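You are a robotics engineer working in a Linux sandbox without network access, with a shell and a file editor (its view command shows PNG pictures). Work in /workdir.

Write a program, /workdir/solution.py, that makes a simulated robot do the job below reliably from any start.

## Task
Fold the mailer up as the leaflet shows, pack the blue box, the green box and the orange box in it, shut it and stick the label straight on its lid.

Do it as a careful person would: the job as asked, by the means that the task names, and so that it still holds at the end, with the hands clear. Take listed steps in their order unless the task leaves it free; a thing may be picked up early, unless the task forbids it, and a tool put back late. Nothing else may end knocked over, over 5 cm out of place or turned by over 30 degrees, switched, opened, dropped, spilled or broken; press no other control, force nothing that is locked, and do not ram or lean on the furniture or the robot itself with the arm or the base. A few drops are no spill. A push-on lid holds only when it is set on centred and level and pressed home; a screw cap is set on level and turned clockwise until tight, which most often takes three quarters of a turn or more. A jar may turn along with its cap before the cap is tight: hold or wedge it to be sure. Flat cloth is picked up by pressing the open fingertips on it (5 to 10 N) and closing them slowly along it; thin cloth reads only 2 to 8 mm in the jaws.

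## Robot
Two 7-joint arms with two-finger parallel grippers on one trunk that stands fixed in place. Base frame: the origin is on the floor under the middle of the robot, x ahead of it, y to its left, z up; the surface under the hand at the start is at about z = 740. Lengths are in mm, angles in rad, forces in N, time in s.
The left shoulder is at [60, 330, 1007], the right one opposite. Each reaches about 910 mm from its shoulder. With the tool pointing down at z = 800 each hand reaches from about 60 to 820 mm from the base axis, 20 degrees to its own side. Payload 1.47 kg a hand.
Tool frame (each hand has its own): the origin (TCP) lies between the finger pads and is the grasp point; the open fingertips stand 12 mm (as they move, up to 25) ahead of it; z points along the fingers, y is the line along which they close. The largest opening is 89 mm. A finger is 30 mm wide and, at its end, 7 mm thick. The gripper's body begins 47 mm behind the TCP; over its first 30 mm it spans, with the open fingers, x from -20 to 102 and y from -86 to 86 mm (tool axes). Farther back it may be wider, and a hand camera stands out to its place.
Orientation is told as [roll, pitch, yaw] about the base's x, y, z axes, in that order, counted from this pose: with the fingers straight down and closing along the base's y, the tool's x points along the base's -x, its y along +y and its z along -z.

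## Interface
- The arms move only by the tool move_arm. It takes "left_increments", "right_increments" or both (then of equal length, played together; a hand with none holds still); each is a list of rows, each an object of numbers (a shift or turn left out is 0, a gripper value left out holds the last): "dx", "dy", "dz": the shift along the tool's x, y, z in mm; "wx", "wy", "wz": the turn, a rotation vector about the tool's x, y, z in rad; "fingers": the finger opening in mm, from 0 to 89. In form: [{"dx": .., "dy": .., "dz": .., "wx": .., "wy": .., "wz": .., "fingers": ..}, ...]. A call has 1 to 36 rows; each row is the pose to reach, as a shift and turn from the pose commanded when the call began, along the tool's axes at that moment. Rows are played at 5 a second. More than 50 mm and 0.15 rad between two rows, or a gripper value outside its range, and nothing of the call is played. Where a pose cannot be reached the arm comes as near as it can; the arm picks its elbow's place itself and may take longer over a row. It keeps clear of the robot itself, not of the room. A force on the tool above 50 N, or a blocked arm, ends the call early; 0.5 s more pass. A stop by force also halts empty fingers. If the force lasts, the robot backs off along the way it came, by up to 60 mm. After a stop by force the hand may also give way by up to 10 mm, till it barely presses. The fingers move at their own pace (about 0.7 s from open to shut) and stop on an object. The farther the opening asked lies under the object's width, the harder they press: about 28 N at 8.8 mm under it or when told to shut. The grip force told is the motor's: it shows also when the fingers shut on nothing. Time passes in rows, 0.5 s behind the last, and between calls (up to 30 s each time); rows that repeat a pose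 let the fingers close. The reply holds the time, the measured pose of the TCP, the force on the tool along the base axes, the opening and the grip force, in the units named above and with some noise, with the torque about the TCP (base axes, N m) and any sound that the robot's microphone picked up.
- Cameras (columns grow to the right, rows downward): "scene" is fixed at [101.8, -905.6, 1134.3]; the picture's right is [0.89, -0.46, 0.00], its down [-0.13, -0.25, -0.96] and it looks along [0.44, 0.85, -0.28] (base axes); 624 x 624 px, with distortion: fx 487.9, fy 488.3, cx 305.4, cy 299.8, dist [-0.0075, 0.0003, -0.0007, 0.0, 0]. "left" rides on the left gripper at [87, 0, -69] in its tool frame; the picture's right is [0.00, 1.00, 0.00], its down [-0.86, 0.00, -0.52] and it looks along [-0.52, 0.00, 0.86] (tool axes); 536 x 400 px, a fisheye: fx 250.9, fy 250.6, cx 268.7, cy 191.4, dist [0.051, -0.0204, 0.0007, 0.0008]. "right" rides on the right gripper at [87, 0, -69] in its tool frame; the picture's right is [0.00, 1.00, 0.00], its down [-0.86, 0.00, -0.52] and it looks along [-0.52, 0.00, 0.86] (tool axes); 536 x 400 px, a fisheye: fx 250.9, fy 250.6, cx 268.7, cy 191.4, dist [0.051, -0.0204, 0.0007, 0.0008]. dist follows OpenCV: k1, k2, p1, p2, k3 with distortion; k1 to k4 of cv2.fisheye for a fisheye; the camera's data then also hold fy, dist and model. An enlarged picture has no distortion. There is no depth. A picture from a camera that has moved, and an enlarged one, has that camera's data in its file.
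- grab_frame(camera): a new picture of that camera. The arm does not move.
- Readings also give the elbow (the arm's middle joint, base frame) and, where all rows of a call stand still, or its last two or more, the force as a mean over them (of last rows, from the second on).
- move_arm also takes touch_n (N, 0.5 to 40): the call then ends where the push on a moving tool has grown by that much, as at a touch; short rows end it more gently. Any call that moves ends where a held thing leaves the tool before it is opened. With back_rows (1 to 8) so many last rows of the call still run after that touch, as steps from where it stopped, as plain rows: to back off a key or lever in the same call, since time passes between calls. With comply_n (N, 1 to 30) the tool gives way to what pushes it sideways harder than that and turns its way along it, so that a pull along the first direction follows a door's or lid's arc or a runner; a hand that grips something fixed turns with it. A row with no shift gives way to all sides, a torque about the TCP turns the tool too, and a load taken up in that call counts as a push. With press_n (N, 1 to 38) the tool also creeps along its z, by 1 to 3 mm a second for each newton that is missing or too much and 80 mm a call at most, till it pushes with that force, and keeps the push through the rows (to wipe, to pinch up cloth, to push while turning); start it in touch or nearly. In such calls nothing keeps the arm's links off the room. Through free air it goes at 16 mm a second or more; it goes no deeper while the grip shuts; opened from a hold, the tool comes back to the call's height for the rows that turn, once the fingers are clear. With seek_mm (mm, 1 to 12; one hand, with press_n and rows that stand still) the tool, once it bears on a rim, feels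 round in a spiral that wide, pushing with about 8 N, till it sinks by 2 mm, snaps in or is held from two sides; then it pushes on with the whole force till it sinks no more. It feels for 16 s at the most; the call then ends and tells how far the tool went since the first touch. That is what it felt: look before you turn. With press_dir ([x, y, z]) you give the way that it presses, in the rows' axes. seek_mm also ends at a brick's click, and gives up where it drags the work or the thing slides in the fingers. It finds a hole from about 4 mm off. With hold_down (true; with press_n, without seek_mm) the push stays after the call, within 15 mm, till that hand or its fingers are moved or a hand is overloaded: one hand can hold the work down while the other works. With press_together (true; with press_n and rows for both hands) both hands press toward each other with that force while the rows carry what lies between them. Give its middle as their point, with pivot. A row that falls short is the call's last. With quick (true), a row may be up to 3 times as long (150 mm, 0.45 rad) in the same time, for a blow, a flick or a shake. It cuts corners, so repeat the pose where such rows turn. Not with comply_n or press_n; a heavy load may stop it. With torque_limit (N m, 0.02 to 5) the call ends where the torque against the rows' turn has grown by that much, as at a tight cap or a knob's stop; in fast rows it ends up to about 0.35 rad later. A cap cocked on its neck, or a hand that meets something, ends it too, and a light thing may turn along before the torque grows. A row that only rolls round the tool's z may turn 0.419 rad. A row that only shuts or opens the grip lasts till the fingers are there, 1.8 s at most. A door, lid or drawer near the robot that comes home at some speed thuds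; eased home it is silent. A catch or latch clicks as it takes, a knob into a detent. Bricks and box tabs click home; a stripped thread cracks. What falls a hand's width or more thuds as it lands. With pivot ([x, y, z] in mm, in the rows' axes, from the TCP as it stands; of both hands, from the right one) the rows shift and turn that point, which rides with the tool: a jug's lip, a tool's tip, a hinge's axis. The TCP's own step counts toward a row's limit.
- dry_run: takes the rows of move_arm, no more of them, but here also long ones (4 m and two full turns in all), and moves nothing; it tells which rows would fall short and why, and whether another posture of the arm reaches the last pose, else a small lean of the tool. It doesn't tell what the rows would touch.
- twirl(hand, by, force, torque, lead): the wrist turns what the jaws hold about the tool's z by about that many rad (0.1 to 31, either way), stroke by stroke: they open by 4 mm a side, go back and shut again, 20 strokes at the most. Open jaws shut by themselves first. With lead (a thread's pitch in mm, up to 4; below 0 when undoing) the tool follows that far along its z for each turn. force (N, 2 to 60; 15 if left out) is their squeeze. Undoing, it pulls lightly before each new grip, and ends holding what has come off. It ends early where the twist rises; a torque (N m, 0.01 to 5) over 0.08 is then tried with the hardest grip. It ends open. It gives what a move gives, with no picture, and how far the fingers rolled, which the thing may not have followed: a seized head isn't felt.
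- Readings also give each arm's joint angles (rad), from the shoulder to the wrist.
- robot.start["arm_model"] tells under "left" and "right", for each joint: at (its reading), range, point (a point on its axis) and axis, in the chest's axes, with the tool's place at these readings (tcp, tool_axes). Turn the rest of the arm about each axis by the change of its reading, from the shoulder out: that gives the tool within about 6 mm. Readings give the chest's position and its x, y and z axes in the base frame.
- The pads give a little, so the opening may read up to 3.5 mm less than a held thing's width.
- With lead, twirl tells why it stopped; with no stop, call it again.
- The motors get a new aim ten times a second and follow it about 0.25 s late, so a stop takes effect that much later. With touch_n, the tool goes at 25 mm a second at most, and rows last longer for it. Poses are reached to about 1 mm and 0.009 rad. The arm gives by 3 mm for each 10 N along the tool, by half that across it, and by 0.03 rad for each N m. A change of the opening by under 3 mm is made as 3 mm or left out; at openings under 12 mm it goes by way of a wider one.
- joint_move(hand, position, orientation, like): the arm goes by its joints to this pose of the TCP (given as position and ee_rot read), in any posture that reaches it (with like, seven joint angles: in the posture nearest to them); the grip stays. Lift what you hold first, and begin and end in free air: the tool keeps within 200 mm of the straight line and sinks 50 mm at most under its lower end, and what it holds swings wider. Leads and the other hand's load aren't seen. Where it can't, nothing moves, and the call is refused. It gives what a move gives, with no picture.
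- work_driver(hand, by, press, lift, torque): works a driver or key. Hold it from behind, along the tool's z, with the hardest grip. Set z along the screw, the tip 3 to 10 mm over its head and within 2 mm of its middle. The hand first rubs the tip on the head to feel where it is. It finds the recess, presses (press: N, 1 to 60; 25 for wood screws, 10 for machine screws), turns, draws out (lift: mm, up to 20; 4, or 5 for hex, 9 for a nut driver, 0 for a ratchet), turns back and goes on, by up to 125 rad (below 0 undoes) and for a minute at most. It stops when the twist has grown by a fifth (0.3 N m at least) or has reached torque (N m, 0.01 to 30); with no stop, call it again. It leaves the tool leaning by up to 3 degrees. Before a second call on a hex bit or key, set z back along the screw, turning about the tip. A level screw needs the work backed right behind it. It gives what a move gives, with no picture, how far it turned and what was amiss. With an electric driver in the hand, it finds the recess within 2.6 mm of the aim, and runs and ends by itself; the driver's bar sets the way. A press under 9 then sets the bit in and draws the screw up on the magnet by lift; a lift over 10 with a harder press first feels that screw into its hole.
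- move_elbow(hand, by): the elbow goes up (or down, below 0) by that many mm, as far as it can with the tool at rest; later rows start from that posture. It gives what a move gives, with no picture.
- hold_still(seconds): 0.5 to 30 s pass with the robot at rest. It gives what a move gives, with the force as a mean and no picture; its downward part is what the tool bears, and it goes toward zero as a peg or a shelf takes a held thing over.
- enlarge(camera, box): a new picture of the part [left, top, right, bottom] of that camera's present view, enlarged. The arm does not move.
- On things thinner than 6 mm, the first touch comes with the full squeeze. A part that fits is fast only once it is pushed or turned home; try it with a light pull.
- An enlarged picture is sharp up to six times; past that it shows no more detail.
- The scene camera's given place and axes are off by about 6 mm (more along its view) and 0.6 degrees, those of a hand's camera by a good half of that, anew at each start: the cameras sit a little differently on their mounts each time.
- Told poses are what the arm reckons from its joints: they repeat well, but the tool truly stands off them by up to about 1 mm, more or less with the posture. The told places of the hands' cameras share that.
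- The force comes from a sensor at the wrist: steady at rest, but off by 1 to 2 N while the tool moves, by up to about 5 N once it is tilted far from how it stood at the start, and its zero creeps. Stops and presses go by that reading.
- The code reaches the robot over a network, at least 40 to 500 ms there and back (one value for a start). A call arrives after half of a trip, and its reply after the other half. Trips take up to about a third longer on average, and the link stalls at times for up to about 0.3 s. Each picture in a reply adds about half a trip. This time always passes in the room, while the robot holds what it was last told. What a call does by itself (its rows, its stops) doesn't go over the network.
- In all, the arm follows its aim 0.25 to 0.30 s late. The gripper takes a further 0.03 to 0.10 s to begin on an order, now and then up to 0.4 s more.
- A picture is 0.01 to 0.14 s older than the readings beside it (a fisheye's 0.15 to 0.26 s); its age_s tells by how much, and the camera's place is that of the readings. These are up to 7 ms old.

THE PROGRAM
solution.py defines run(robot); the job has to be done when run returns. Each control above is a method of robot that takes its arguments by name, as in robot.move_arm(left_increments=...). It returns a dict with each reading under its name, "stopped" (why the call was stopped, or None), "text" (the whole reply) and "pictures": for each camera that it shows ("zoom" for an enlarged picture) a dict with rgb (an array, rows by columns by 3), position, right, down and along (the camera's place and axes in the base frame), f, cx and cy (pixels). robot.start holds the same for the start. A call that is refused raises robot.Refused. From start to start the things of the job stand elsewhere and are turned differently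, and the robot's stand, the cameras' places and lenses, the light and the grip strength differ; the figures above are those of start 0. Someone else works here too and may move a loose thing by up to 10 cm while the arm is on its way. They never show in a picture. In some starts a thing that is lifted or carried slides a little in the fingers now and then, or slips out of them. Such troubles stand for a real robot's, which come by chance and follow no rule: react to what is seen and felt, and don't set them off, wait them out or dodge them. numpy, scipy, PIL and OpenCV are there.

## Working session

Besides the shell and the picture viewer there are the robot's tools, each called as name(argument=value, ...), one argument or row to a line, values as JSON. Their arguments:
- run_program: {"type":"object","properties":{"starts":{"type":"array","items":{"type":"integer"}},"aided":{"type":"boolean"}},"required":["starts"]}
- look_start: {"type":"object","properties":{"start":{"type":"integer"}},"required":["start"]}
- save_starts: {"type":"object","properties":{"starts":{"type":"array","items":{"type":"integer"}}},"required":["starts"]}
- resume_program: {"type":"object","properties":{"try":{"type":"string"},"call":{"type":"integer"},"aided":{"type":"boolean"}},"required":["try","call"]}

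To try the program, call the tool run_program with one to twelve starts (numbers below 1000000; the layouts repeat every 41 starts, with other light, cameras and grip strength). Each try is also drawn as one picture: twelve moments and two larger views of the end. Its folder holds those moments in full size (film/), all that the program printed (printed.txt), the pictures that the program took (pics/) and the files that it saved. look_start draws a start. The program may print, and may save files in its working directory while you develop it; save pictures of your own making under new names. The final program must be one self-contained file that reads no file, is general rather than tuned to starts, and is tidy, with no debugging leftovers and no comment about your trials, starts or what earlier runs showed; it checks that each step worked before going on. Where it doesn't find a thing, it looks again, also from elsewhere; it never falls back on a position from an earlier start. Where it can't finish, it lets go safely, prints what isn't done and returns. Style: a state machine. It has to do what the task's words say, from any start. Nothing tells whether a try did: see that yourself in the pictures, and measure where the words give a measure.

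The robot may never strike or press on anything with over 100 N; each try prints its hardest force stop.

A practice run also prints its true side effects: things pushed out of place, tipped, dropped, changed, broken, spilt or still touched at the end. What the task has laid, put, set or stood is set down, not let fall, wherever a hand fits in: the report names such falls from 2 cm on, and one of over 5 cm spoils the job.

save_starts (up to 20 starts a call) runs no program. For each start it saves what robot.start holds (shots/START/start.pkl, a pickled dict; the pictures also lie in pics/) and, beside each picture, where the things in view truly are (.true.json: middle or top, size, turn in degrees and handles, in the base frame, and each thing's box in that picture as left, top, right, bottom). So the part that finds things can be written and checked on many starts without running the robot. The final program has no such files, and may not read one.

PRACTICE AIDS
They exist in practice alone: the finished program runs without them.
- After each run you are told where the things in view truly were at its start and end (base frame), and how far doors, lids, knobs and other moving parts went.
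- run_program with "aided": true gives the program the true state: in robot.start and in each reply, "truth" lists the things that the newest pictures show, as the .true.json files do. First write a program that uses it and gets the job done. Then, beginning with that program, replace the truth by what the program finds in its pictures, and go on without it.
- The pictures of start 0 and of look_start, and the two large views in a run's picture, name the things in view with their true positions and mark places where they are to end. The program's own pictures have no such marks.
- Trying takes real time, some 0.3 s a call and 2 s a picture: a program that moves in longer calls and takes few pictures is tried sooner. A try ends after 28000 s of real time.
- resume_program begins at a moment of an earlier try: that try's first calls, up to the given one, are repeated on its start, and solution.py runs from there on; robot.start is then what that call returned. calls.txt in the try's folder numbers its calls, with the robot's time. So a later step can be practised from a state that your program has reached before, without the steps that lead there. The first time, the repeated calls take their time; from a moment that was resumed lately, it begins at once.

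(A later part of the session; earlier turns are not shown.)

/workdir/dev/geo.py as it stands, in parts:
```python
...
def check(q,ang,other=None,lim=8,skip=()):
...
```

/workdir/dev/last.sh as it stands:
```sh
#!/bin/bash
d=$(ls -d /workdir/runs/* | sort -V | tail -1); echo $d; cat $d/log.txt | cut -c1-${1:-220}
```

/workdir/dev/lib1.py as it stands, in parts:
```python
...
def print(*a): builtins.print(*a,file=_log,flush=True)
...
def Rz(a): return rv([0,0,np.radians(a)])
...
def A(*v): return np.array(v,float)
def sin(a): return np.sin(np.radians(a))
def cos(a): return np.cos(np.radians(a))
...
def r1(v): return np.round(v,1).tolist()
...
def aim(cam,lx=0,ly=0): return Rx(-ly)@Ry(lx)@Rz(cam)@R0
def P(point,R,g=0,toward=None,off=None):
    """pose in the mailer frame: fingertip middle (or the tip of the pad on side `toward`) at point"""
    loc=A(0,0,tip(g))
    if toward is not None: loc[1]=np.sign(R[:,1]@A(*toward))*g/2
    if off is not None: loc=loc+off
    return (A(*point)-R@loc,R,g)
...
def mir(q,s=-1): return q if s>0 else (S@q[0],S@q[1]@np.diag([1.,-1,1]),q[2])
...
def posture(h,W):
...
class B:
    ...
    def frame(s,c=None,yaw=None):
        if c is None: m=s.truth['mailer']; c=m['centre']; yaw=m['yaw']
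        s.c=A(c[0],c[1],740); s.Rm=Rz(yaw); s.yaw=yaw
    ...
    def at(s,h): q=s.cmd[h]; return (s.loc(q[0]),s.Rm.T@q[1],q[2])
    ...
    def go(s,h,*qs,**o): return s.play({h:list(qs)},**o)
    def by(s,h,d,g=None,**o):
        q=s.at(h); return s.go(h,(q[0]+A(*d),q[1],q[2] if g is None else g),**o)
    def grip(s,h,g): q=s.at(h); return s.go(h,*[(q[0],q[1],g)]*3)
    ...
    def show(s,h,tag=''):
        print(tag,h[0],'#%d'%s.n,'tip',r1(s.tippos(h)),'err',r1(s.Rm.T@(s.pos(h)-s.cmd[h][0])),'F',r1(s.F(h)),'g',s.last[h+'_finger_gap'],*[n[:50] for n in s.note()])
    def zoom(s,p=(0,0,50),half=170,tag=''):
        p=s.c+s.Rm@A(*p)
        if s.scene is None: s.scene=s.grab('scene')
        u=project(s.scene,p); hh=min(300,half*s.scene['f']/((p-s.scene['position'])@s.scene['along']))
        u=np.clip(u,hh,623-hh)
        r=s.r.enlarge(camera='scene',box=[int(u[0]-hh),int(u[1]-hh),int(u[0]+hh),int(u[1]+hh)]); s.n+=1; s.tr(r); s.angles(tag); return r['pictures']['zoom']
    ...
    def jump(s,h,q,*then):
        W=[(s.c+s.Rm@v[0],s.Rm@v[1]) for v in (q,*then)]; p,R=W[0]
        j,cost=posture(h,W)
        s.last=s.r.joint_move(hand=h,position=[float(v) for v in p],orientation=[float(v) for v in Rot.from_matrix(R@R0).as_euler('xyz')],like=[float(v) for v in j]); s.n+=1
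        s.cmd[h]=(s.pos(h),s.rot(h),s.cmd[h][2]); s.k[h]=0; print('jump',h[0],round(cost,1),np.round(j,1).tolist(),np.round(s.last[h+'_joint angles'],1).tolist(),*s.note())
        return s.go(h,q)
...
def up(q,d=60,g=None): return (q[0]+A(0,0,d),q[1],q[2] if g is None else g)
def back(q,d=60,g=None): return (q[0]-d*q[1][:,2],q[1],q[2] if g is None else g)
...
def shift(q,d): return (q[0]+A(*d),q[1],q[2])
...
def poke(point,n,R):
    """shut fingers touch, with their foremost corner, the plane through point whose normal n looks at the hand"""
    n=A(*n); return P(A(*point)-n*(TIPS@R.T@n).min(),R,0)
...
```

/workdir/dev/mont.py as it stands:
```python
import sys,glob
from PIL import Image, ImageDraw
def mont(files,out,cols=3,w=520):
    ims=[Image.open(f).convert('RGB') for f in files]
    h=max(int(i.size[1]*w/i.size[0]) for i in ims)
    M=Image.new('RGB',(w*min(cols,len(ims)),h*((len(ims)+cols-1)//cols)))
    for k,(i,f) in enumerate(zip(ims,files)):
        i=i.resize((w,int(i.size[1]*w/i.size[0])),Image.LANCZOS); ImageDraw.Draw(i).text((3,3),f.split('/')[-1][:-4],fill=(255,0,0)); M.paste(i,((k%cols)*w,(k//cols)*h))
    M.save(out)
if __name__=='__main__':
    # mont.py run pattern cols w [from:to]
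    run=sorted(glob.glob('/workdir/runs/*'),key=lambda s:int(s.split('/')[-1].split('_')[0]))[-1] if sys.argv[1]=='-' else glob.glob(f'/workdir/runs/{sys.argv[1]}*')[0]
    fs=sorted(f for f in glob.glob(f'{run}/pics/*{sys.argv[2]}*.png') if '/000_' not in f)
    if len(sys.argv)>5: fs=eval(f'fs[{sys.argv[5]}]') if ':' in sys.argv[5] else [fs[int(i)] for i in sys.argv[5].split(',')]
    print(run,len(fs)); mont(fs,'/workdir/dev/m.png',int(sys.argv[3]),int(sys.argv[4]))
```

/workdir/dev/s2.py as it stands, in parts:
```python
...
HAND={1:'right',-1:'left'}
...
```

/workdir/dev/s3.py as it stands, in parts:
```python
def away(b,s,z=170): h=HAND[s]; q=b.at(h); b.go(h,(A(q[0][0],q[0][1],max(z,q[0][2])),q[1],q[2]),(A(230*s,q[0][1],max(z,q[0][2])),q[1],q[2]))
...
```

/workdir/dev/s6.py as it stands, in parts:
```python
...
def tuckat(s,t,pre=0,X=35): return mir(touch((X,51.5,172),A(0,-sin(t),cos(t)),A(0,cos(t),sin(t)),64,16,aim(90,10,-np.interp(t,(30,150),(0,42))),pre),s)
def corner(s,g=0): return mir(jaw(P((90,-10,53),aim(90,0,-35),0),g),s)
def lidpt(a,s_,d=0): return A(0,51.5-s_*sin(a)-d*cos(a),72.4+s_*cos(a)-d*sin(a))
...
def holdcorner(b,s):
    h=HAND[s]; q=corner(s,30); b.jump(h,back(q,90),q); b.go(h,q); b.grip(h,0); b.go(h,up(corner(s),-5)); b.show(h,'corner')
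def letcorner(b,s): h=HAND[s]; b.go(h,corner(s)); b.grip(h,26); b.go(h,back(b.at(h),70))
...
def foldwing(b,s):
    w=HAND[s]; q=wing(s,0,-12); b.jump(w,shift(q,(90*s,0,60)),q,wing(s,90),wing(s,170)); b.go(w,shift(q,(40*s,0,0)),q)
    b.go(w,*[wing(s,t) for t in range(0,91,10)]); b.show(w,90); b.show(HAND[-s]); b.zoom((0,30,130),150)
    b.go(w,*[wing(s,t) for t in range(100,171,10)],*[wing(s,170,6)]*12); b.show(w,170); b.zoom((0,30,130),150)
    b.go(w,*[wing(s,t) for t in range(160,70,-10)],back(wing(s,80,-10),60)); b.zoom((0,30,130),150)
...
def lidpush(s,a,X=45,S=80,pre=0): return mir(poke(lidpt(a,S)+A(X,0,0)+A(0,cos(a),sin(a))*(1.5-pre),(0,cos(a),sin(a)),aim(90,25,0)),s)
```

resume_program(
  try="048_start4",
  call=266,
  aided=true,
)

```text
start 4: the program crashed; ended at 485 s after 28 calls; force stops 0; side effects: sp mailer right side is still touched; sp mailer right roll is still touched; sp mailer right dust is still touched; picture: runs/049_start4/film.png
truly, at the start (base frame, mm): mailer middle [456.0, 66.0, 741.0], turned -86.0 degrees; blue box middle [428.0, 402.0, 748.0], turned -52.0 degrees; mailer inside top [460.0, 66.0, 743.0], turned -86.0 degrees; green box middle [547.0, 429.0, 748.0], turned 31.0 degrees; orange box middle [612.0, 286.0, 748.0], turned -41.0 degrees; label middle [445.0, -289.0, 800.0], turned -123.0 degrees; mailer right outer wall middle [464.0, -63.0, 741.0], turned to -0.0 degrees (shut 90.0, open 0.0); mailer right wall top middle [467.0, -102.0, 741.0], turned to -0.0 degrees (shut 90.0, open 0.0); mailer right front ear middle [378.0, -53.0, 741.0], turned to -0.0 degrees (shut 90.0, open 0.0); mailer right back ear middle [549.0, -41.0, 741.0], turned to 0.0 degrees (shut 90.0, open 0.0);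 mailer right inner wall middle [470.0, -140.0, 741.0], turned to -0.0 degrees (shut 90.0, open 0.0); mailer front wall middle [369.0, 60.0, 741.0], turned to 0.0 degrees (shut 90.0, open 0.0); mailer back wall middle [542.0, 72.0, 741.0], turned to -0.0 degrees (shut 90.0, open 0.0); mailer right lid wing middle [634.0, -30.0, 741.0], turned to 0.0 degrees (shut 90.0, open 0.0); mailer lid middle [628.0, 77.0, 741.0], turned to -0.0 degrees (shut 90.0, open 0.0); mailer left front ear middle [363.0, 172.0, 741.0], turned to -0.0 degrees (shut 90.0, open 0.0)
truly, at the end (base frame, mm): mailer middle [490.0, 28.0, 741.0], turned -90.0 degrees; blue box middle [428.0, 402.0, 748.0], turned -52.0 degrees; mailer inside top [494.0, 28.0, 743.0], turned -90.0 degrees; green box middle [547.0, 429.0, 748.0], turned 31.0 degrees; orange box middle [612.0, 286.0, 748.0], turned -41.0 degrees; label middle [445.0, -289.0, 800.0], turned -123.0 degrees; mailer right wall top middle [490.0, -61.0, 813.0], turned to 82.0 degrees (shut 90.0, open 0.0); mailer right lid wing middle [518.0, -52.0, 862.0], turned to 93.3 degrees (shut 90.0, open 0.0); mailer right outer wall middle [490.0, -65.0, 777.0], turned to 90.3 degrees (shut 90.0, open 0.0); mailer right inner wall middle [490.0, -58.0, 779.0], turned to 97.4 degrees (shut 90.0, open 0.0); mailer right back ear middle [519.0, -62.0, 776.0], turned to 90.0 degrees (shut 90.0, open 0.0); mailer right front ear middle [461.0, -62.0, 776.0], turned to 90.0 degrees (shut 90.0, open 0.0); mailer lid middle [544.0, 28.0, 862.0], turned to -1.1 degrees (shut 90.0, open 0.0); mailer back wall middle [542.0, 28.0, 777.0], turned to 89.2 degrees (shut 90.0, open 0.0); mailer tuck flap middle [514.0, 28.0, 911.0], turned to 94.2 degrees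 (shut 90.0, open 0.0); mailer front wall middle [438.0, 28.0, 777.0], turned to 89.6 degrees (shut 90.0, open 0.0)
truly, parts that move: mailer right outer wall turns from 90 (shut) to 0 (open) degrees: -0 at the start, -0 to 90.3 on the way, 90.3 at the end; mailer right wall top turns from 90 (shut) to 0 (open) degrees: -0 at the start, -0 to 85.3 on the way, 82 at the end; mailer right front ear turns from 90 (shut) to 0 (open) degrees: -0 at the start, -0 to 90 on the way, 90 at the end; mailer right back ear turns from 90 (shut) to 0 (open) degrees: 0 at the start, 0 to 90 on the way, 90 at the end; mailer right inner wall turns from 90 (shut) to 0 (open) degrees: -0 at the start, -0 to 97.5 on the way, 97.4 at the end; mailer front wall turns from 90 (shut) to 0 (open) degrees: 0 at the start, 0 to 89.6 on the way, 89.6 at the end; mailer back wall turns from 90 (shut) to 0 (open) degrees: -0 at the start, -0 to 91.1 on the way, 89.2 at the end; mailer right lid wing turns from 90 (shut) to 0 (open) degrees: 0 at the start, 0 to 165.8 on the way, 93.3 at the end
Traceback (most recent call last):
  File "solution.py", line 343, in run
    b.jump('left',back(q,60),W(0),W(62)); b.go('left',q,jaw(q,65),jaw(q,55),W(0),W(0)); b.show('left',0); b.zoom((0,0,120),150)
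    ~~~~~~^^^^^^^^^^^^^^^^^^^^^^^^^^^^^^
  File "solution.py", line 185, in fly
    b.last=b.r.joint_move(hand=h,position=[float(v) for v in p],orientation=[float(v) for v in Rot.from_matrix(R@R0).as_euler('xyz')],like=[float(v) for v in j]); b.n+=1
           ~~~~~~~~~~~~~~^^^^^^^^^^^^^^^^^^^^^^^^^^^^^^^^^^^^^^^^^^^^^^^^^^^^^^^^^^^^^^^^^^^^^^^^^^^^^^^^^^^^^^^^^^^^^^^^^^^^^^^^^^^^^^^^^^^^^^^^^^^^^^^^^^^^^^^^
Refused: it found no way there; nothing moved
```

```bash
cd /workdir; dev/last.sh; python dev/mont.py - zoom 5 310 -- 2>/dev/null || python dev/mont.py - zoom 5 310 " -10:"
```

```text
/workdir/runs/049_start4
fly r 1.2 [0.7, -0.4, 0.1, 2.4, -0.6, 0.8, -2.0] [0.6, -0.1, 0.2, 2.6, -1.1, 0.4, -1.5]
corner r #272 tip [89.7, -10.2, 52.8] err [-0.4, -0.5, 5.3] F [2.7, -2.5, 11.2] g 9.5
fly l 0.9 [-0.9, 0.5, 0.6, 1.9, -1.8, -1.1, 0.8] [-0.8, 0.7, 0.5, 2.0, -1.8, -1.0, 0.5]
90 l #278 tip [-89.6, 7.8, 125.5] err [-0.4, -0.7, 0.5] F [1.8, 2.4, 1.2] g 0.0
 r #278 tip [89.4, -9.8, 52.7] err [-0.4, -0.2, 5.1] F [1.5, -0.5, 9.1] g 9.5
   @  #280 lfe=90 liw=87 llw=87 low=90 lwt=93 rbe=90 rfe=90 riw=97 rlw=92 row=90 rwt=83 ([489.0, 30.0, 743.0], -89.0, 1)
170 l #281 tip [-39.6, 40.4, 126.0] err [0.5, -1.0, 1.0] F [3.3, 0.5, 0.5] g 0.0
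   @  #282 fw=90 liw=87 llw=164 lwt=92 lid=-4 rfe=90 riw=97 rlw=92 row=90 rwt=83 tf=94 ([491.0, 30.0, 743.0], -90.0, 1)
   @  #284 bw=89 fw=90 lfe=90 llw=91 lwt=92 lid=-1 rfe=90 riw=98 rlw=92 row=90 rwt=83 ([491.0, 30.0, 741.0], -90.0, 0)
   @  #290 bw=89 fw=90 llw=91 lwt=92 lid=-1 rfe=90 riw=97 rlw=92 row=90 rwt=82 tf=94 ([490.0, 28.0, 741.0], -90.0, 0)
rim r #292 tip [96.2, 9.5, 70.4] err [0.2, -0.6, 3.4] F [2.1, -1.4, 5.8] g 0.0
/workdir/runs/049_start4 5
```

View /workdir/dev/m.png

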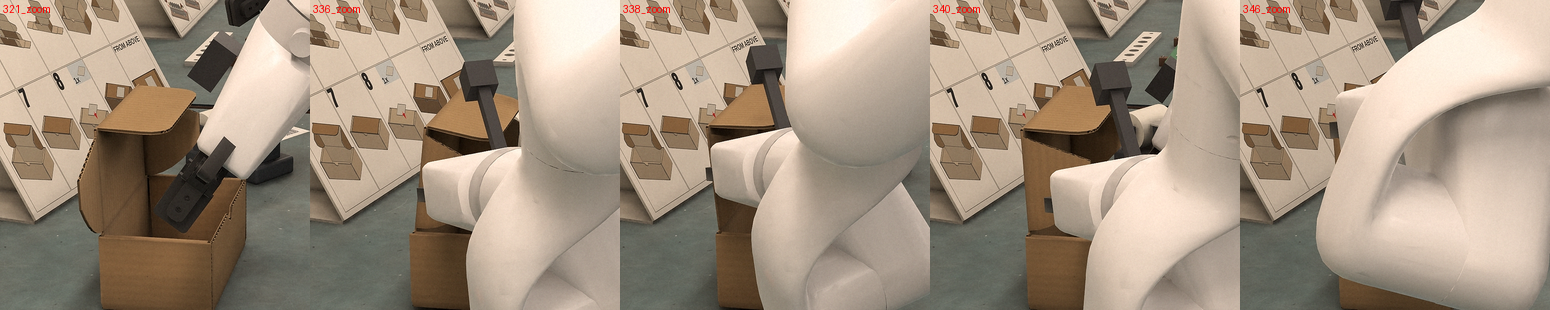

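```bash
cd /workdir; cat >> dev/s6.py <<'EOF'
def rim(s): return mir(P((96,10,74),aim(90,42,0),0),s)
def straddle(s,a,s1,l2,tau,X=25,extra=0):
    p1=lidpt(a,s1,-1.5); t=a+tau; p2=lidpt(a,99.7)+A(0,-sin(t),cos(t))*l2+A(0,cos(t),sin(t))*1.5
    d=p1-p2; g=np.linalg.norm(d); lean=np.degrees(np.arctan2(d[2],d[1]))
    return mir(P(p1+A(X,0,0),aim(180,0,-lean),g+extra,(0,1,0)),s)
def shutting(s,a,extra=0): return straddle(s,a,np.interp(a,(0,45),(78,65)),np.interp(a,(0,45),(58,40)),np.interp(a,(10,45),(92,114)),extra=extra)
EOF
cat > dev/t6.py <<'EOF'
from geo import *
for f in ('s2.py','s3.py','s4.py','s5.py','s6.py'): exec(open(f).read())
E=dict(fw=90,bw=90,rfe=90,lfe=90,rbe=90,lbe=90,row=90,low=90,rwt=88,lwt=88,riw=92,liw=92,tf=114,rlw=92,llw=92)
for l in (0,15,30,45,53,62): a=dict(E,lid=l,tf=np.interp(l,(10,45),(92,114))); q=shutting(-1,l); print('l',l,round(q[2]),r1(q[1][:,2]),check(q,a,rim(1)),check(rim(1),a,skip=('row','rwt','riw','rbe','rfe')))
print(check(lidpush(1,62),a,shutting(-1,62)))
c=A(490,28,740);Rm=Rz(-90)
print(posture('left',[(c+Rm@q[0],Rm@q[1]) for q in (back(shutting(-1,0),40),shutting(-1,0),shutting(-1,62))]))
EOF
(cd dev; python t6.py)
cat > dev/e16.py <<'EOF'
def run(robot):
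    b=B(robot,290); b.frame((490,28),-90)
    b.go('right',back(rim(1),60),back(rim(1),4)); b.go('right',up(rim(1),-10),step=3); b.show('right','rim')
    W=lambda a,e=0:shutting(-1,a,e); q=shift(W(0,12),(0,6,0))
    b.jump('left',(q[0]+A(0,-20,60),aim(0),q[2]),q,W(62)); b.go('left',back(q,35),q,W(0)); b.show('left',0); b.zoom((0,0,120),150)
    for A_ in ((5,10,15,20,25,30),(35,40,45,50),(53,56),(59,62)):
        b.go('left',*[W(a) for a in A_]); b.show('left',A_[-1]); b.show('right'); b.zoom((0,0,100),130)
    b.go('right',back(rim(1),20),up(rim(1),70),up(lidpush(1,62),25),lidpush(1,62)); b.show('right','lid')
    b.grip('left',70); b.go('left',back(b.at('left'),70)); away(b,-1); b.zoom((0,0,100),130)
    b.go('right',*[lidpush(1,a) for a in range(65,87,3)]); b.show('right',86); b.zoom((0,0,70),130)
    b.go('right',lidpush(1,90),lidpush(1,90,pre=2),step=2); b.show('right',90); b.zoom((0,0,70),130)
    b.go('right',lidpush(1,90,pre=8),step=2); b.show('right',90); b.zoom((0,0,70),130)
    b.by('right',(0,0,90)); b.zoom((0,0,70),130)
EOF
cat dev/lib1.py dev/s[2-6].py dev/e16.py > solution.py
```

```text
l 0 63 [0.0, -0.3, -0.9] ['f+/lid 0', 'f-/tf 0'] []
l 15 58 [0.0, -0.1, -1.0] ['f+/lid 0', 'f-/tf 0'] []
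l 30 51 [0.0, 0.1, -1.0] ['f+/lid 0', 'f-/tf 0'] []
l 45 43 [0.0, 0.3, -1.0] ['f+/lid 0', 'f-/tf 0'] ['f+/rlw 8']
l 53 43 [0.0, 0.4, -0.9] ['f+/lid 0', 'f-/tf 0'] ['f+/rlw 8']
l 62 43 [0.0, 0.6, -0.8] ['f-/fw 5', 'f+/lid 0', 'f-/tf 0'] ['f+/rlw 7']
['f+/lid 2', 'f-/lid 0', 'f+/tf 5', 'f-/tf 4', 'kn/OTHER-body 24']
(array([-0.16508965,  0.77513861,  1.01239718,  1.27422814, -0.40042046,
        1.6655051 ,  2.36049705]), np.float64(54.756584577200904))
```

resume_program(
  try="049_start4",
  call=290,
  aided=true,
)

```text
start 4: the program ran to its end; ended at 509 s after 29 calls; force stops 0; side effects: none; picture: runs/050_start4/film.png
truly, at the start (base frame, mm): mailer middle [456.0, 66.0, 741.0], turned -86.0 degrees; blue box middle [428.0, 402.0, 748.0], turned -52.0 degrees; mailer inside top [460.0, 66.0, 743.0], turned -86.0 degrees; green box middle [547.0, 429.0, 748.0], turned 31.0 degrees; orange box middle [612.0, 286.0, 748.0], turned -41.0 degrees; label middle [445.0, -289.0, 800.0], turned -123.0 degrees; mailer right outer wall middle [464.0, -63.0, 741.0], turned to -0.0 degrees (shut 90.0, open 0.0); mailer right wall top middle [467.0, -102.0, 741.0], turned to -0.0 degrees (shut 90.0, open 0.0); mailer right front ear middle [378.0, -53.0, 741.0], turned to -0.0 degrees (shut 90.0, open 0.0); mailer right back ear middle [549.0, -41.0, 741.0], turned to 0.0 degrees (shut 90.0, open 0.0); mailer right inner wall middle [470.0, -140.0, 741.0], turned to -0.0 degrees (shut 90.0, open 0.0); mailer front wall middle [369.0, 60.0, 741.0], turned to 0.0 degrees (shut 90.0, open 0.0); mailer back wall middle [542.0, 72.0, 741.0], turned to -0.0 degrees (shut 90.0, open 0.0); mailer right lid wing middle [634.0, -30.0, 741.0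], turned to 0.0 degrees (shut 90.0, open 0.0); mailer lid middle [628.0, 77.0, 741.0], turned to -0.0 degrees (shut 90.0, open 0.0); mailer left front ear middle [363.0, 172.0, 741.0], turned to -0.0 degrees (shut 90.0, open 0.0)
truly, at the end (base frame, mm): mailer middle [479.0, 30.0, 741.0], turned -91.0 degrees; blue box middle [428.0, 402.0, 748.0], turned -52.0 degrees; green box middle [547.0, 429.0, 748.0], turned 31.0 degrees; orange box middle [612.0, 286.0, 748.0], turned -41.0 degrees; mailer lid middle [484.0, 30.0, 834.0], turned to 64.0 degrees (shut 90.0, open 0.0); mailer right wall top middle [478.0, -60.0, 813.0], turned to 81.1 degrees (shut 90.0, open 0.0); mailer right lid wing middle [473.0, -51.0, 810.0], turned to 92.2 degrees (shut 90.0, open 0.0); mailer tuck flap middle [435.0, 31.0, 823.0], turned to 107.1 degrees (shut 90.0, open 0.0); mailer right inner wall middle [478.0, -56.0, 779.0], turned to 98.2 degrees (shut 90.0, open 0.0); mailer right outer wall middle [478.0, -63.0, 777.0], turned to 89.7 degrees (shut 90.0, open 0.0); mailer right back ear middle [506.0, -60.0, 775.0], turned to 89.5 degrees (shut 90.0, open 0.0); mailer front wall middle [428.0, 31.0, 777.0], turned to 89.4 degrees (shut 90.0, open 0.0); mailer back wall middle [530.0, 30.0, 777.0], turned to 91.1 degrees (shut 90.0, open 0.0); mailer left lid wing middle [475.0, 112.0, 810.0], turned to 91.8 degrees (shut 90.0, open 0.0); mailer left wall top middle [480.0, 121.0, 812.0], turned to 91.6 degrees (shut 90.0, open 0.0); mailer left front ear middle [451.0, 121.0, 776.0], turned to 89.5 degrees (shut 90.0, open 0.0)
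truly, parts that move: mailer right outer wall turns from 90 (shut) to 0 (open) degrees: -0 at the start, -0 to 90.3 on the way, 89.7 at the end; mailer right wall top turns from 90 (shut) to 0 (open) degrees: -0 at the start, -0 to 83.2 on the way, 81.1 at the end; mailer right front ear turns from 90 (shut) to 0 (open) degrees: -0 at the start, -0 to 89.5 on the way, 89.5 at the end; mailer right back ear turns from 90 (shut) to 0 (open) degrees: 0 at the start, 0 to 90 on the way, 89.5 at the end; mailer right inner wall turns from 90 (shut) to 0 (open) degrees: -0 at the start, -0 to 98.2 on the way, 98.2 at the end; mailer front wall turns from 90 (shut) to 0 (open) degrees: 0 at the start, 0 to 89.6 on the way, 89.4 at the end; mailer back wall turns from 90 (shut) to 0 (open) degrees: -0 at the start, -0 to 91.1 on the way, 91.1 at the end; mailer right lid wing turns from 90 (shut) to 0 (open) degrees: 0 at the start, 0 to 92.4 on the way, 92.2 at the end
```

```bash
cd /workdir; dev/last.sh; python dev/mont.py - zoom 5 310 " -10:"
```

```text
/workdir/runs/050_start4
rim r #292 tip [96.6, 10.7, 64.3] err [0.6, 0.7, 0.4] F [1.1, -0.4, -0.1] g 0.0
fly l 54.6 [-0.3, 1.4, 2.2, 1.5, -1.4, 2.2, -3.0] [-1.7, -1.6, 1.0, 1.7, 1.5, 2.2, 1.3]
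0 l #296 tip [-25.0, 23.5, 160.1] err [0.0, 0.4, -0.8] F [0.6, -1.1, 0.6] g 62.7
   @  #298 bw=90 llw=92 lwt=92 rbe=90 riw=98 rlw=92 row=90 rwt=82 tf=94 ([490.0, 30.0, 741.0], -90.0, 0)
30 l #299 tip [-24.8, -5.5, 132.3] err [0.1, 1.3, 2.1] F [2.3, 1.5, 2.9] g 49.0
 r #299 tip [96.6, 10.5, 64.5] err [0.6, 0.5, 0.6] F [1.1, -0.7, -0.2] g 0.0
   @  #300 llw=92 lwt=92 lid=18 rbe=90 rfe=90 riw=98 rlw=92 row=90 rwt=81 tf=118 ([486.0, 30.0, 745.0], -90.0, 4)
50 l #301 tip [-26.0, -16.6, 108.7] err [-0.9, 0.7, 2.0] F [1.7, 0.9, 2.1] g 41.4
 r #301 tip [96.6, 10.5, 64.5] err [0.6, 0.5, 0.6] F [1.2, -0.6, -0.1] g 0.0
   @  #302 fw=90 llw=92 lwt=92 lid=39 rbe=90 riw=98 rlw=92 row=90 rwt=81 tf=129 ([479.0, 31.0, 742.0], -90.0, 0)
56 l #303 tip [-25.6, -19.4, 101.7] err [-0.7, 0.9, 2.3] F [2.3, 2.1, 2.2] g 41.4
 r #303 tip [96.7, 10.6, 64.5] err [0.7, 0.6, 0.6] F [1.1, -0.4, -0.1] g 0.0
   @  #304 fw=90 llw=92 lwt=92 lid=45 rbe=90 riw=98 rlw=92 row=90 rwt=81 tf=129 ([479.0, 31.0, 741.0], -90.0, 0)
62 l #305 tip [-25.3, -22.4, 94.4] err [-0.3, 0.3, 2.7] F [2.4, -0.1, 3.0] g 41.4
 r #305 tip [96.6, 10.6, 64.5] err [0.6, 0.5, 0.6] F [1.1, -0.5, -0.2] g 0.0
   @  #306 fw=90 llw=92 lwt=92 lid=52 rbe=90 riw=98 rlw=92 row=90 rwt=81 tf=130 ([479.0, 31.0, 741.0], -90.0, 0)
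lid r #307 tip [44.7, -13.5, 119.6] err [-0.3, 1.3, 1.4] F [0.1, 1.2, 1.9] g 0.0
   @  #311 bw=91 fw=90 llw=92 lid=56 rbe=90 riw=98 rlw=92 row=90 rwt=81 tf=109 ([479.0, 30.0, 742.0], -91.0, 0)
86 r #312 tip [45.2, -27.1, 83.5] err [0.2, 1.0, 0.7] F [0.5, 0.9, 1.6] g 0.0
   @  #313 bw=91 fw=90 llw=92 lid=83 rbe=90 riw=98 rlw=92 row=90 rwt=81 tf=96 ([480.0, 30.0, 742.0], -91.0, 0)
90 r #314 tip [45.4, -27.5, 76.0] err [0.4, 1.1, 1.6] F [0.2, 0.6, 2.5] g 0.0
   @  #315 bw=91 fw=89 llw=92 lid=88 rbe=90 riw=98 rlw=92 row=90 rwt=81 tf=94 ([480.0, 30.0, 741.0], -91.0, 0)
90 r #316 tip [45.5, -27.6, 72.2] err [0.5, 0.9, 3.8] F [2.8, -1.9, 7.7] g 0.0
   @  #317 bw=91 fw=89 llw=92 lid=92 rbe=90 riw=98 rlw=92 row=90 rwt=81 tf=94 ([480.0, 30.0, 741.0], -91.0, 0)
   @  #319 bw=91 fw=89 llw=92 lid=64 rbe=90 riw=98 rlw=92 row=90 rwt=81 tf=107 ([479.0, 30.0, 741.0], -91.0, 0)
/workdir/runs/050_start4 10
```

View /workdir/dev/m.png

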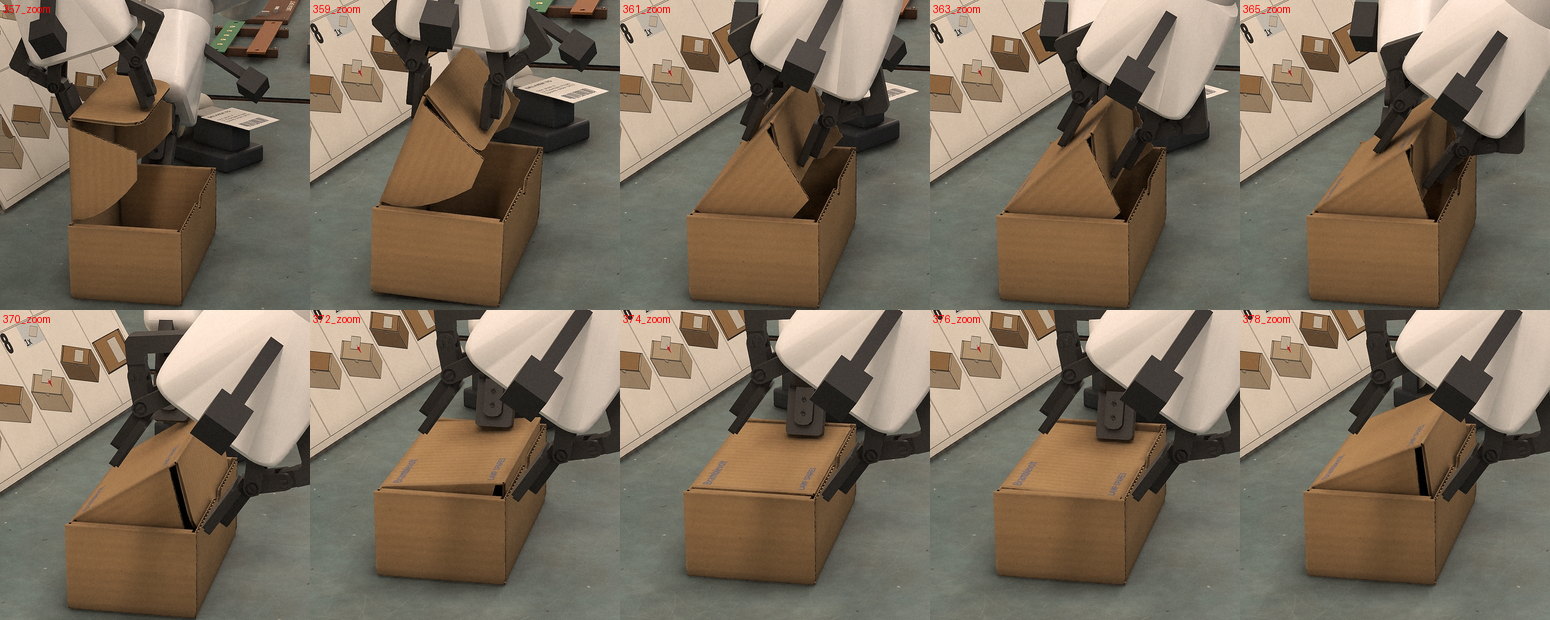

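```bash
cd /workdir; cat > dev/e16.py <<'EOF'
def run(robot):
    b=B(robot,319); b.frame((480,30),-91)
    b.go('left',up(b.at('left'),60),shift(b.at('left'),(-200,0,90)))
    L=lambda a,pre=0:mir(poke(lidpt(a,88)+A(5,0,0)+A(0,cos(a),sin(a))*(1.5-pre),(0,cos(a),sin(a)),aim(90,0,0)),1)
    b.go('right',up(L(62),20),*[L(a) for a in range(62,91,4)]); b.show('right',90)
    for p in (4,8,12,16,20):
        b.go('right',*[L(90,p)]*5,step=2); b.show('right',p); b.zoom((0,0,70),130)
    b.r.hold_still(seconds=8); b.n+=1
    for p in (4,0,-3,-6,-12):
        b.go('right',*[L(90,p)]*5,step=2); b.show('right',p); b.zoom((0,0,70),130)
    b.by('right',(0,0,90)); b.zoom((0,0,70),130)
EOF
cat dev/lib1.py dev/s[2-6].py dev/e16.py > solution.py
```

```text
(no output)
```

resume_program(
  try="050_start4",
  call=319,
  aided=true,
)

```text
start 4: the program ran to its end; ended at 546 s after 26 calls; force stops 0; side effects: none; picture: runs/051_start4/film.png
truly, at the start (base frame, mm): mailer middle [456.0, 66.0, 741.0], turned -86.0 degrees; blue box middle [428.0, 402.0, 748.0], turned -52.0 degrees; mailer inside top [460.0, 66.0, 743.0], turned -86.0 degrees; green box middle [547.0, 429.0, 748.0], turned 31.0 degrees; orange box middle [612.0, 286.0, 748.0], turned -41.0 degrees; label middle [445.0, -289.0, 800.0], turned -123.0 degrees; mailer right outer wall middle [464.0, -63.0, 741.0], turned to -0.0 degrees (shut 90.0, open 0.0); mailer right wall top middle [467.0, -102.0, 741.0], turned to -0.0 degrees (shut 90.0, open 0.0); mailer right front ear middle [378.0, -53.0, 741.0], turned to -0.0 degrees (shut 90.0, open 0.0); mailer right back ear middle [549.0, -41.0, 741.0], turned to 0.0 degrees (shut 90.0, open 0.0); mailer right inner wall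 middle [470.0, -140.0, 741.0], turned to -0.0 degrees (shut 90.0, open 0.0); mailer front wall middle [369.0, 60.0, 741.0], turned to 0.0 degrees (shut 90.0, open 0.0); mailer back wall middle [542.0, 72.0, 741.0], turned to -0.0 degrees (shut 90.0, open 0.0); mailer right lid wing middle [634.0, -30.0, 741.0], turned to 0.0 degrees (shut 90.0, open 0.0); mailer lid middle [628.0, 77.0, 741.0], turned to -0.0 degrees (shut 90.0, open 0.0); mailer left front ear middle [363.0, 172.0, 741.0], turned to -0.0 degrees (shut 90.0, open 0.0)
truly, at the end (base frame, mm): mailer middle [475.0, 32.0, 741.0], turned -91.0 degrees; blue box middle [428.0, 402.0, 748.0], turned -52.0 degrees; mailer inside top [479.0, 31.0, 743.0], turned -91.0 degrees; green box middle [547.0, 429.0, 748.0], turned 31.0 degrees; orange box middle [612.0, 286.0, 748.0], turned -41.0 degrees; label middle [445.0, -289.0, 800.0], turned -123.0 degrees; mailer lid middle [477.0, 31.0, 826.0], turned to 73.2 degrees (shut 90.0, open 0.0); mailer tuck flap middle [428.0, 32.0, 808.0], turned to 102.9 degrees (shut 90.0, open 0.0); mailer right wall top middle [473.0, -59.0, 813.0], turned to 81.3 degrees (shut 90.0, open 0.0); mailer right lid wing middle [469.0, -49.0, 801.0], turned to 92.1 degrees (shut 90.0, open 0.0); mailer left wall top middle [477.0, 122.0, 812.0], turned to 91.7 degrees (shut 90.0, open 0.0); mailer front wall middle [423.0, 33.0, 777.0], turned to 89.4 degrees (shut 90.0, open 0.0); mailer left lid wing middle [473.0, 113.0, 801.0], turned to 91.8 degrees (shut 90.0, open 0.0); mailer right inner wall middle [473.0, -55.0, 779.0], turned to 98.0 degrees (shut 90.0, open 0.0); mailer back wall middle [526.0, 31.0, 777.0], turned to 91.0 degrees (shut 90.0, open 0.0); mailer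 right front ear middle [444.0, -58.0, 776.0], turned to 89.5 degrees (shut 90.0, open 0.0)
truly, parts that move: mailer right outer wall turns from 90 (shut) to 0 (open) degrees: -0 at the start, -0 to 89.7 on the way, 89.7 at the end; mailer right wall top turns from 90 (shut) to 0 (open) degrees: -0 at the start, -0 to 81.9 on the way, 81.3 at the end; mailer right front ear turns from 90 (shut) to 0 (open) degrees: -0 at the start, -0 to 89.5 on the way, 89.5 at the end; mailer right back ear turns from 90 (shut) to 0 (open) degrees: 0 at the start, 0 to 0 on the way, 0 at the end; mailer right inner wall turns from 90 (shut) to 0 (open) degrees: -0 at the start, -0 to 98 on the way, 98 at the end; mailer front wall turns from 90 (shut) to 0 (open) degrees: 0 at the start, 0 to 89.6 on the way, 89.4 at the end; mailer back wall turns from 90 (shut) to 0 (open) degrees: -0 at the start, -0 to 91.1 on the way, 91 at the end; mailer right lid wing turns from 90 (shut) to 0 (open) degrees: 0 at the start, 0 to 92.2 on the way, 92.1 at the end
```

```bash
cd /workdir; dev/last.sh; python dev/mont.py - zoom 2 520 -7,-1
```

```text
/workdir/runs/051_start4
90 r #321 tip [4.4, -36.9, 74.3] err [-0.6, -0.4, 0.4] F [-0.5, 1.1, 2.1] g 0.0
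4 r #322 tip [4.9, -36.8, 70.8] err [-0.2, -0.3, 0.9] F [0.1, 0.5, 3.3] g 0.0
   @  #324 bw=91 fw=89 llw=92 lwt=92 lid=92 rfe=90 riw=98 rlw=92 rwt=81 tf=93 ([474.0, 31.0, 741.0], -91.0, 0)
8 r #325 tip [4.9, -36.8, 70.5] err [-0.2, -0.4, 4.6] F [3.4, -1.9, 11.3] g 0.0
   @  #326 bw=91 fw=89 llw=92 lwt=92 lid=92 rfe=90 riw=98 rlw=92 rwt=81 tf=93 ([474.0, 31.0, 741.0], -91.0, 0)
12 r #327 tip [4.7, -36.7, 70.3] err [-0.5, -0.4, 8.4] F [5.9, -4.2, 18.0] g 0.0
   @  #328 bw=91 fw=89 llw=92 lwt=92 lid=92 rfe=90 riw=98 rlw=92 rwt=81 tf=93 ([474.0, 31.0, 741.0], -91.0, 0)
16 r #329 tip [4.7, -36.6, 70.1] err [-0.5, -0.4, 12.2] F [7.9, -6.8, 25.8] g 0.0
   @  #330 bw=91 fw=89 llw=92 lwt=92 lid=92 rfe=90 riw=98 rlw=92 rwt=81 tf=93 ([474.0, 31.0, 741.0], -91.0, 0)
20 r #331 tip [4.5, -36.5, 70.0] err [-0.7, -0.4, 16.0] F [11.3, -9.4, 34.2] g 0.0
   @  #332 bw=91 fw=89 llw=92 lwt=92 lid=92 rfe=90 riw=98 rlw=92 rwt=81 tf=93 ([475.0, 31.0, 741.0], -91.0, 0)
4 r #334 tip [4.2, -36.6, 70.9] err [-0.9, -0.1, 1.0] F [-1.0, 1.3, 2.8] g 0.0
   @  #335 bw=91 fw=89 llw=92 lwt=92 lid=92 rfe=90 riw=98 rlw=92 rwt=81 tf=93 ([475.0, 32.0, 741.0], -91.0, 0)
0 r #336 tip [5.1, -37.2, 74.1] err [-0.0, -0.4, 0.2] F [0.3, 0.5, 0.5] g 0.0
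   @  #337 bw=91 fw=89 llw=92 lwt=92 lid=89 rfe=90 riw=98 rlw=92 rwt=81 tf=93 ([475.0, 32.0, 741.0], -91.0, 0)
-3 r #338 tip [4.7, -36.3, 76.8] err [-0.4, 0.3, -0.1] F [-0.3, 0.9, 0.9] g 0.0
   @  #339 bw=91 fw=89 llw=92 lwt=92 lid=87 rfe=90 riw=98 rlw=92 rwt=81 tf=93 ([475.0, 32.0, 742.0], -91.0, 0)
-6 r #340 tip [5.0, -36.6, 79.8] err [-0.1, -0.0, -0.0] F [0.2, 0.4, 0.5] g 0.0
   @  #341 bw=91 fw=89 llw=92 lwt=92 lid=86 rfe=90 riw=98 rlw=92 rwt=81 tf=94 ([475.0, 32.0, 741.0], -91.0, 0)
-12 r #342 tip [4.7, -36.7, 85.5] err [-0.3, -0.1, -0.3] F [-0.3, 0.3, 0.7] g 0.0
   @  #343 bw=91 fw=89 llw=92 lwt=92 lid=82 rfe=90 riw=98 rlw=92 rwt=81 tf=97 ([475.0, 32.0, 741.0], -91.0, 0)
   @  #345 bw=91 fw=89 llw=92 lwt=92 lid=73 rfe=90 riw=98 rlw=92 rwt=81 tf=103 ([475.0, 32.0, 741.0], -91.0, 0)
/workdir/runs/051_start4 2
```

View /workdir/dev/m.png

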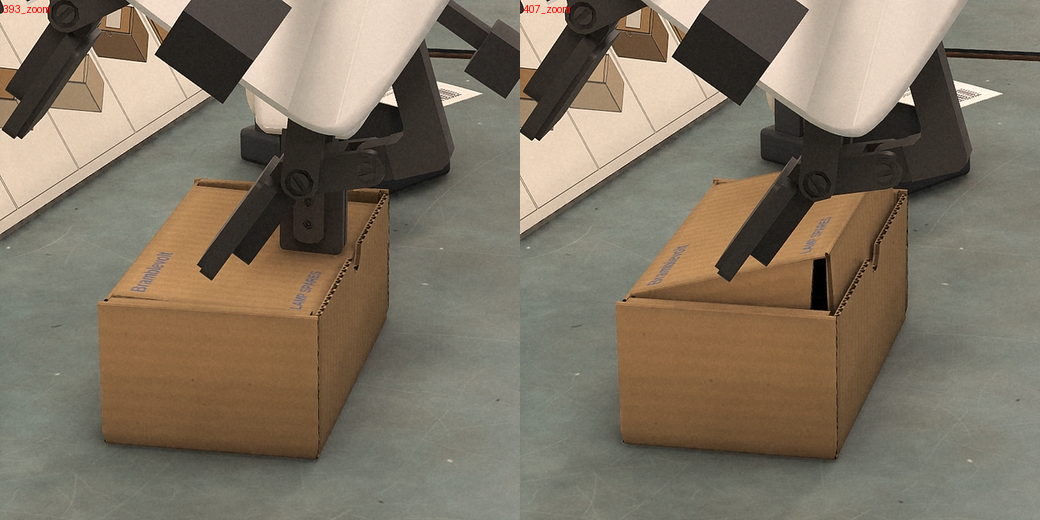

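```bash
cd /workdir
cat >> dev/s6.py <<'EOF'
def rim(s,d=0): return mir(P((90.5,22,74-d),aim(90,55,0),30,(-1,0,0)),s)
def shutting(s,a,tau=114,extra=0,X=0): return straddle(s,a,np.interp(a,(0,45),(78,65)),np.interp(a,(0,45),(52,40)),tau,X,extra)
def onlid(s,a,g,lean,X=0): return mir(P(lidpt(a,65,-1.5)+A(X,0,0),aim(180,0,-lean),g,(0,1,0)),s)
def lidpress(s,a,pre=0): return mir(poke(lidpt(a,86,pre-1.5),(0,cos(a),sin(a)),aim(180,0,-8)),s)
def foldtuck(b,s,t0=6):
    w=HAND[s]; b.jump(w,up(tuckat(s,t0,-12),40),tuckat(s,t0),tuckat(s,90),tuckat(s,120)); b.go(w,tuckat(s,t0,-12))
    b.go(w,*[tuckat(s,t) for t in range(t0,121,8)],*[tuckat(s,118)]*3); b.show(w,118); b.zoom((0,30,130),150)
    b.go(w,*[tuckat(s,t) for t in range(110,40,-8)],up(tuckat(s,40,-10),60)); b.zoom((0,30,130),150)
EOF
cat > dev/t6.py <<'EOF'
from geo import *
for f in ('s2.py','s3.py','s4.py','s5.py','s6.py'): exec(open(f).read())
E=dict(fw=90,bw=90,rfe=90,lfe=90,rbe=90,lbe=90,row=90,low=90,rwt=88,lwt=88,riw=92,liw=92,tf=114,rlw=92,llw=92)
for l in (0,15,30,45,53,62): a=dict(E,lid=l); q=shutting(-1,l); print('l',l,round(q[2]),r1(q[1][:,2]),check(q,a,rim(1)),check(rim(1),a,skip=('row','rwt','riw','rbe','rfe')))
for l,t,g,L in ((62,107,55,28),(62,107,70,20),(70,104,70,15),(80,98,70,12)): print(check(onlid(-1,l,g,L),dict(E,lid=l,tf=t),rim(1)))
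EOF
(cd dev; python t6.py)
cat > dev/e16.py <<'EOF'
def run(robot):
    b=B(robot,237); b.frame((490,28),-90); b.cmd['left']=up(corner(-1),-5); q=b.cmd['left']; b.cmd['left']=(b.c+b.Rm@q[0],b.Rm@q[1],0); b.grip('right',0)
    foldtuck(b,1); away(b,1,250)
    foldwing(b,1); b.by('right',(60,0,80)); letcorner(b,-1); away(b,-1); b.zoom((0,30,130),150); b.frame()
    holdcorner(b,1); b.grip('left',0)
    foldwing(b,-1); b.by('left',(-60,0,80)); b.frame((455,10),-90); b.go('right',corner(1),step=10); letcorner(b,1); b.zoom((0,30,130),150); b.frame()
    b.go('right',back(rim(1),70),up(rim(1),20),up(rim(1),4)); b.go('right',rim(1,8),step=3); b.show('right','rim')
    W=lambda a,t=114,e=0:shutting(-1,a,t,e); q=shift(W(0,94,8),(0,4,0))
    b.jump('left',(q[0]+A(0,-10,80),aim(0),q[2]),q,W(62)); b.go('left',up(q,50),q,W(0,100),W(0,108),W(0)); b.show('left',0); b.zoom((0,0,120),150)
    for A_ in ((5,10,15,20,25,30),(35,40,45,50),(53,56,59,62)):
        b.go('left',*[W(a) for a in A_]); b.show('left',A_[-1]); b.show('right'); b.zoom((0,0,100),130)
    b.go('left',*[onlid(-1,*v) for v in ((62,55,28),(62,70,20),(66,70,17),(70,70,15),(75,70,13),(80,70,12),(84,70,12))]); b.show('left',84); b.zoom((0,0,100),130)
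    b.by('left',(0,0,40)); b.go('right',up(rim(1),30),back(up(rim(1),30),60)); b.grip('left',0); b.zoom((0,0,100),130)
    b.go('left',up(lidpress(-1,80),15),*[lidpress(-1,a) for a in (80,84,88,92)],*[lidpress(-1,92,4)]*25); b.show('left',92); b.zoom((0,0,100),130)
    b.by('left',(0,0,80)); b.zoom((0,0,70),130); b.r.hold_still(seconds=20); b.zoom((0,0,70),130)
EOF
cat dev/lib1.py dev/s[2-6].py dev/e16.py > solution.py
```

```text
l 0 50 [0.0, -0.0, -1.0] ['f+/lid 0', 'f+/tf 2', 'f-/tf 0'] ['f+/rlw 4']
l 15 47 [0.0, 0.1, -1.0] ['f+/lid 0', 'f+/tf 5', 'f-/tf 0'] ['f+/rlw 4']
l 30 45 [0.0, 0.2, -1.0] ['f+/lid 0', 'f-/tf 0'] ['f+/rlw 4']
l 45 43 [0.0, 0.3, -1.0] ['f+/lid 0', 'f-/tf 0'] ['f+/lid 7', 'f+/rlw 4']
l 53 43 [0.0, 0.4, -0.9] ['f+/lid 0', 'f-/tf 0'] ['f+/lid 6', 'f+/rlw 4']
l 62 43 [0.0, 0.6, -0.8] ['f-/fw 5', 'f+/lid 0', 'f-/tf 0'] ['f+/lid 5', 'f+/rlw 4']
['f-/fw 6', 'f+/lid 0', 'f-/tf 8']
['f+/lid 0']
['f+/lid 0']
['f+/lid 0']
```

resume_program(
  try="048_start4",
  call=237,
  aided=true,
)

```text
start 4: the program ran to its end; ended at 516 s after 74 calls; force stops 0; side effects: sp mailer flap is still touched; picture: runs/052_start4/film.png
truly, at the start (base frame, mm): mailer middle [456.0, 66.0, 741.0], turned -86.0 degrees; blue box middle [428.0, 402.0, 748.0], turned -52.0 degrees; mailer inside top [460.0, 66.0, 743.0], turned -86.0 degrees; green box middle [547.0, 429.0, 748.0], turned 31.0 degrees; orange box middle [612.0, 286.0, 748.0], turned -41.0 degrees; label middle [445.0, -289.0, 800.0], turned -123.0 degrees; mailer right outer wall middle [464.0, -63.0, 741.0], turned to -0.0 degrees (shut 90.0, open 0.0); mailer right wall top middle [467.0, -102.0, 741.0], turned to -0.0 degrees (shut 90.0, open 0.0); mailer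 right front ear middle [378.0, -53.0, 741.0], turned to -0.0 degrees (shut 90.0, open 0.0); mailer right back ear middle [549.0, -41.0, 741.0], turned to 0.0 degrees (shut 90.0, open 0.0); mailer right inner wall middle [470.0, -140.0, 741.0], turned to -0.0 degrees (shut 90.0, open 0.0); mailer front wall middle [369.0, 60.0, 741.0], turned to 0.0 degrees (shut 90.0, open 0.0); mailer back wall middle [542.0, 72.0, 741.0], turned to -0.0 degrees (shut 90.0, open 0.0); mailer right lid wing middle [634.0, -30.0, 741.0], turned to 0.0 degrees (shut 90.0, open 0.0); mailer lid middle [628.0, 77.0, 741.0], turned to -0.0 degrees (shut 90.0, open 0.0); mailer left front ear middle [363.0, 172.0, 741.0], turned to -0.0 degrees (shut 90.0, open 0.0)
truly, at the end (base frame, mm): mailer middle [446.0, 11.0, 742.0], turned -90.0 degrees; blue box middle [428.0, 402.0, 748.0], turned -52.0 degrees; green box middle [547.0, 429.0, 748.0], turned 31.0 degrees; orange box middle [612.0, 286.0, 748.0], turned -41.0 degrees; label middle [445.0, -289.0, 800.0], turned -123.0 degrees; mailer tuck flap middle [415.0, 10.0, 907.0], turned to -46.4 degrees (shut 90.0, open 0.0); mailer lid middle [457.0, 11.0, 844.0], turned to 50.6 degrees (shut 90.0, open 0.0); mailer right wall top middle [446.0, -79.0, 813.0], turned to 82.3 degrees (shut 90.0, open 0.0); mailer right lid wing middle [442.0, -70.0, 823.0], turned to 92.4 degrees (shut 90.0, open 0.0); mailer left lid wing middle [441.0, 92.0, 824.0], turned to 92.4 degrees (shut 90.0, open 0.0); mailer front wall middle [394.0, 11.0, 777.0], turned to 89.7 degrees (shut 90.0, open 0.0); mailer left wall top middle [446.0, 101.0, 814.0], turned to 91.1 degrees (shut 90.0, open 0.0); mailer right outer wall middle [446.0, -82.0,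 777.0], turned to 89.7 degrees (shut 90.0, open 0.0); mailer right inner wall middle [446.0, -75.0, 779.0], turned to 97.1 degrees (shut 90.0, open 0.0); mailer back wall middle [497.0, 11.0, 778.0], turned to 91.0 degrees (shut 90.0, open 0.0); mailer left inner wall middle [446.0, 97.0, 779.0], turned to 88.3 degrees (shut 90.0, open 0.0)
truly, parts that move: mailer right outer wall turns from 90 (shut) to 0 (open) degrees: -0 at the start, -0 to 90.4 on the way, 89.7 at the end; mailer right wall top turns from 90 (shut) to 0 (open) degrees: -0 at the start, -0 to 85.3 on the way, 82.3 at the end; mailer right front ear turns from 90 (shut) to 0 (open) degrees: -0 at the start, -0 to 90.1 on the way, 89.5 at the end; mailer right back ear turns from 90 (shut) to 0 (open) degrees: 0 at the start, 0 to 90.1 on the way, 89.5 at the end; mailer right inner wall turns from 90 (shut) to 0 (open) degrees: -0 at the start, -0 to 97.1 on the way, 97.1 at the end; mailer front wall turns from 90 (shut) to 0 (open) degrees: 0 at the start, 0 to 90.4 on the way, 89.7 at the end; mailer back wall turns from 90 (shut) to 0 (open) degrees: -0 at the start, -0 to 91.1 on the way, 91 at the end; mailer right lid wing turns from 90 (shut) to 0 (open) degrees: 0 at the start, 0 to 166 on the way, 92.4 at the end
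```

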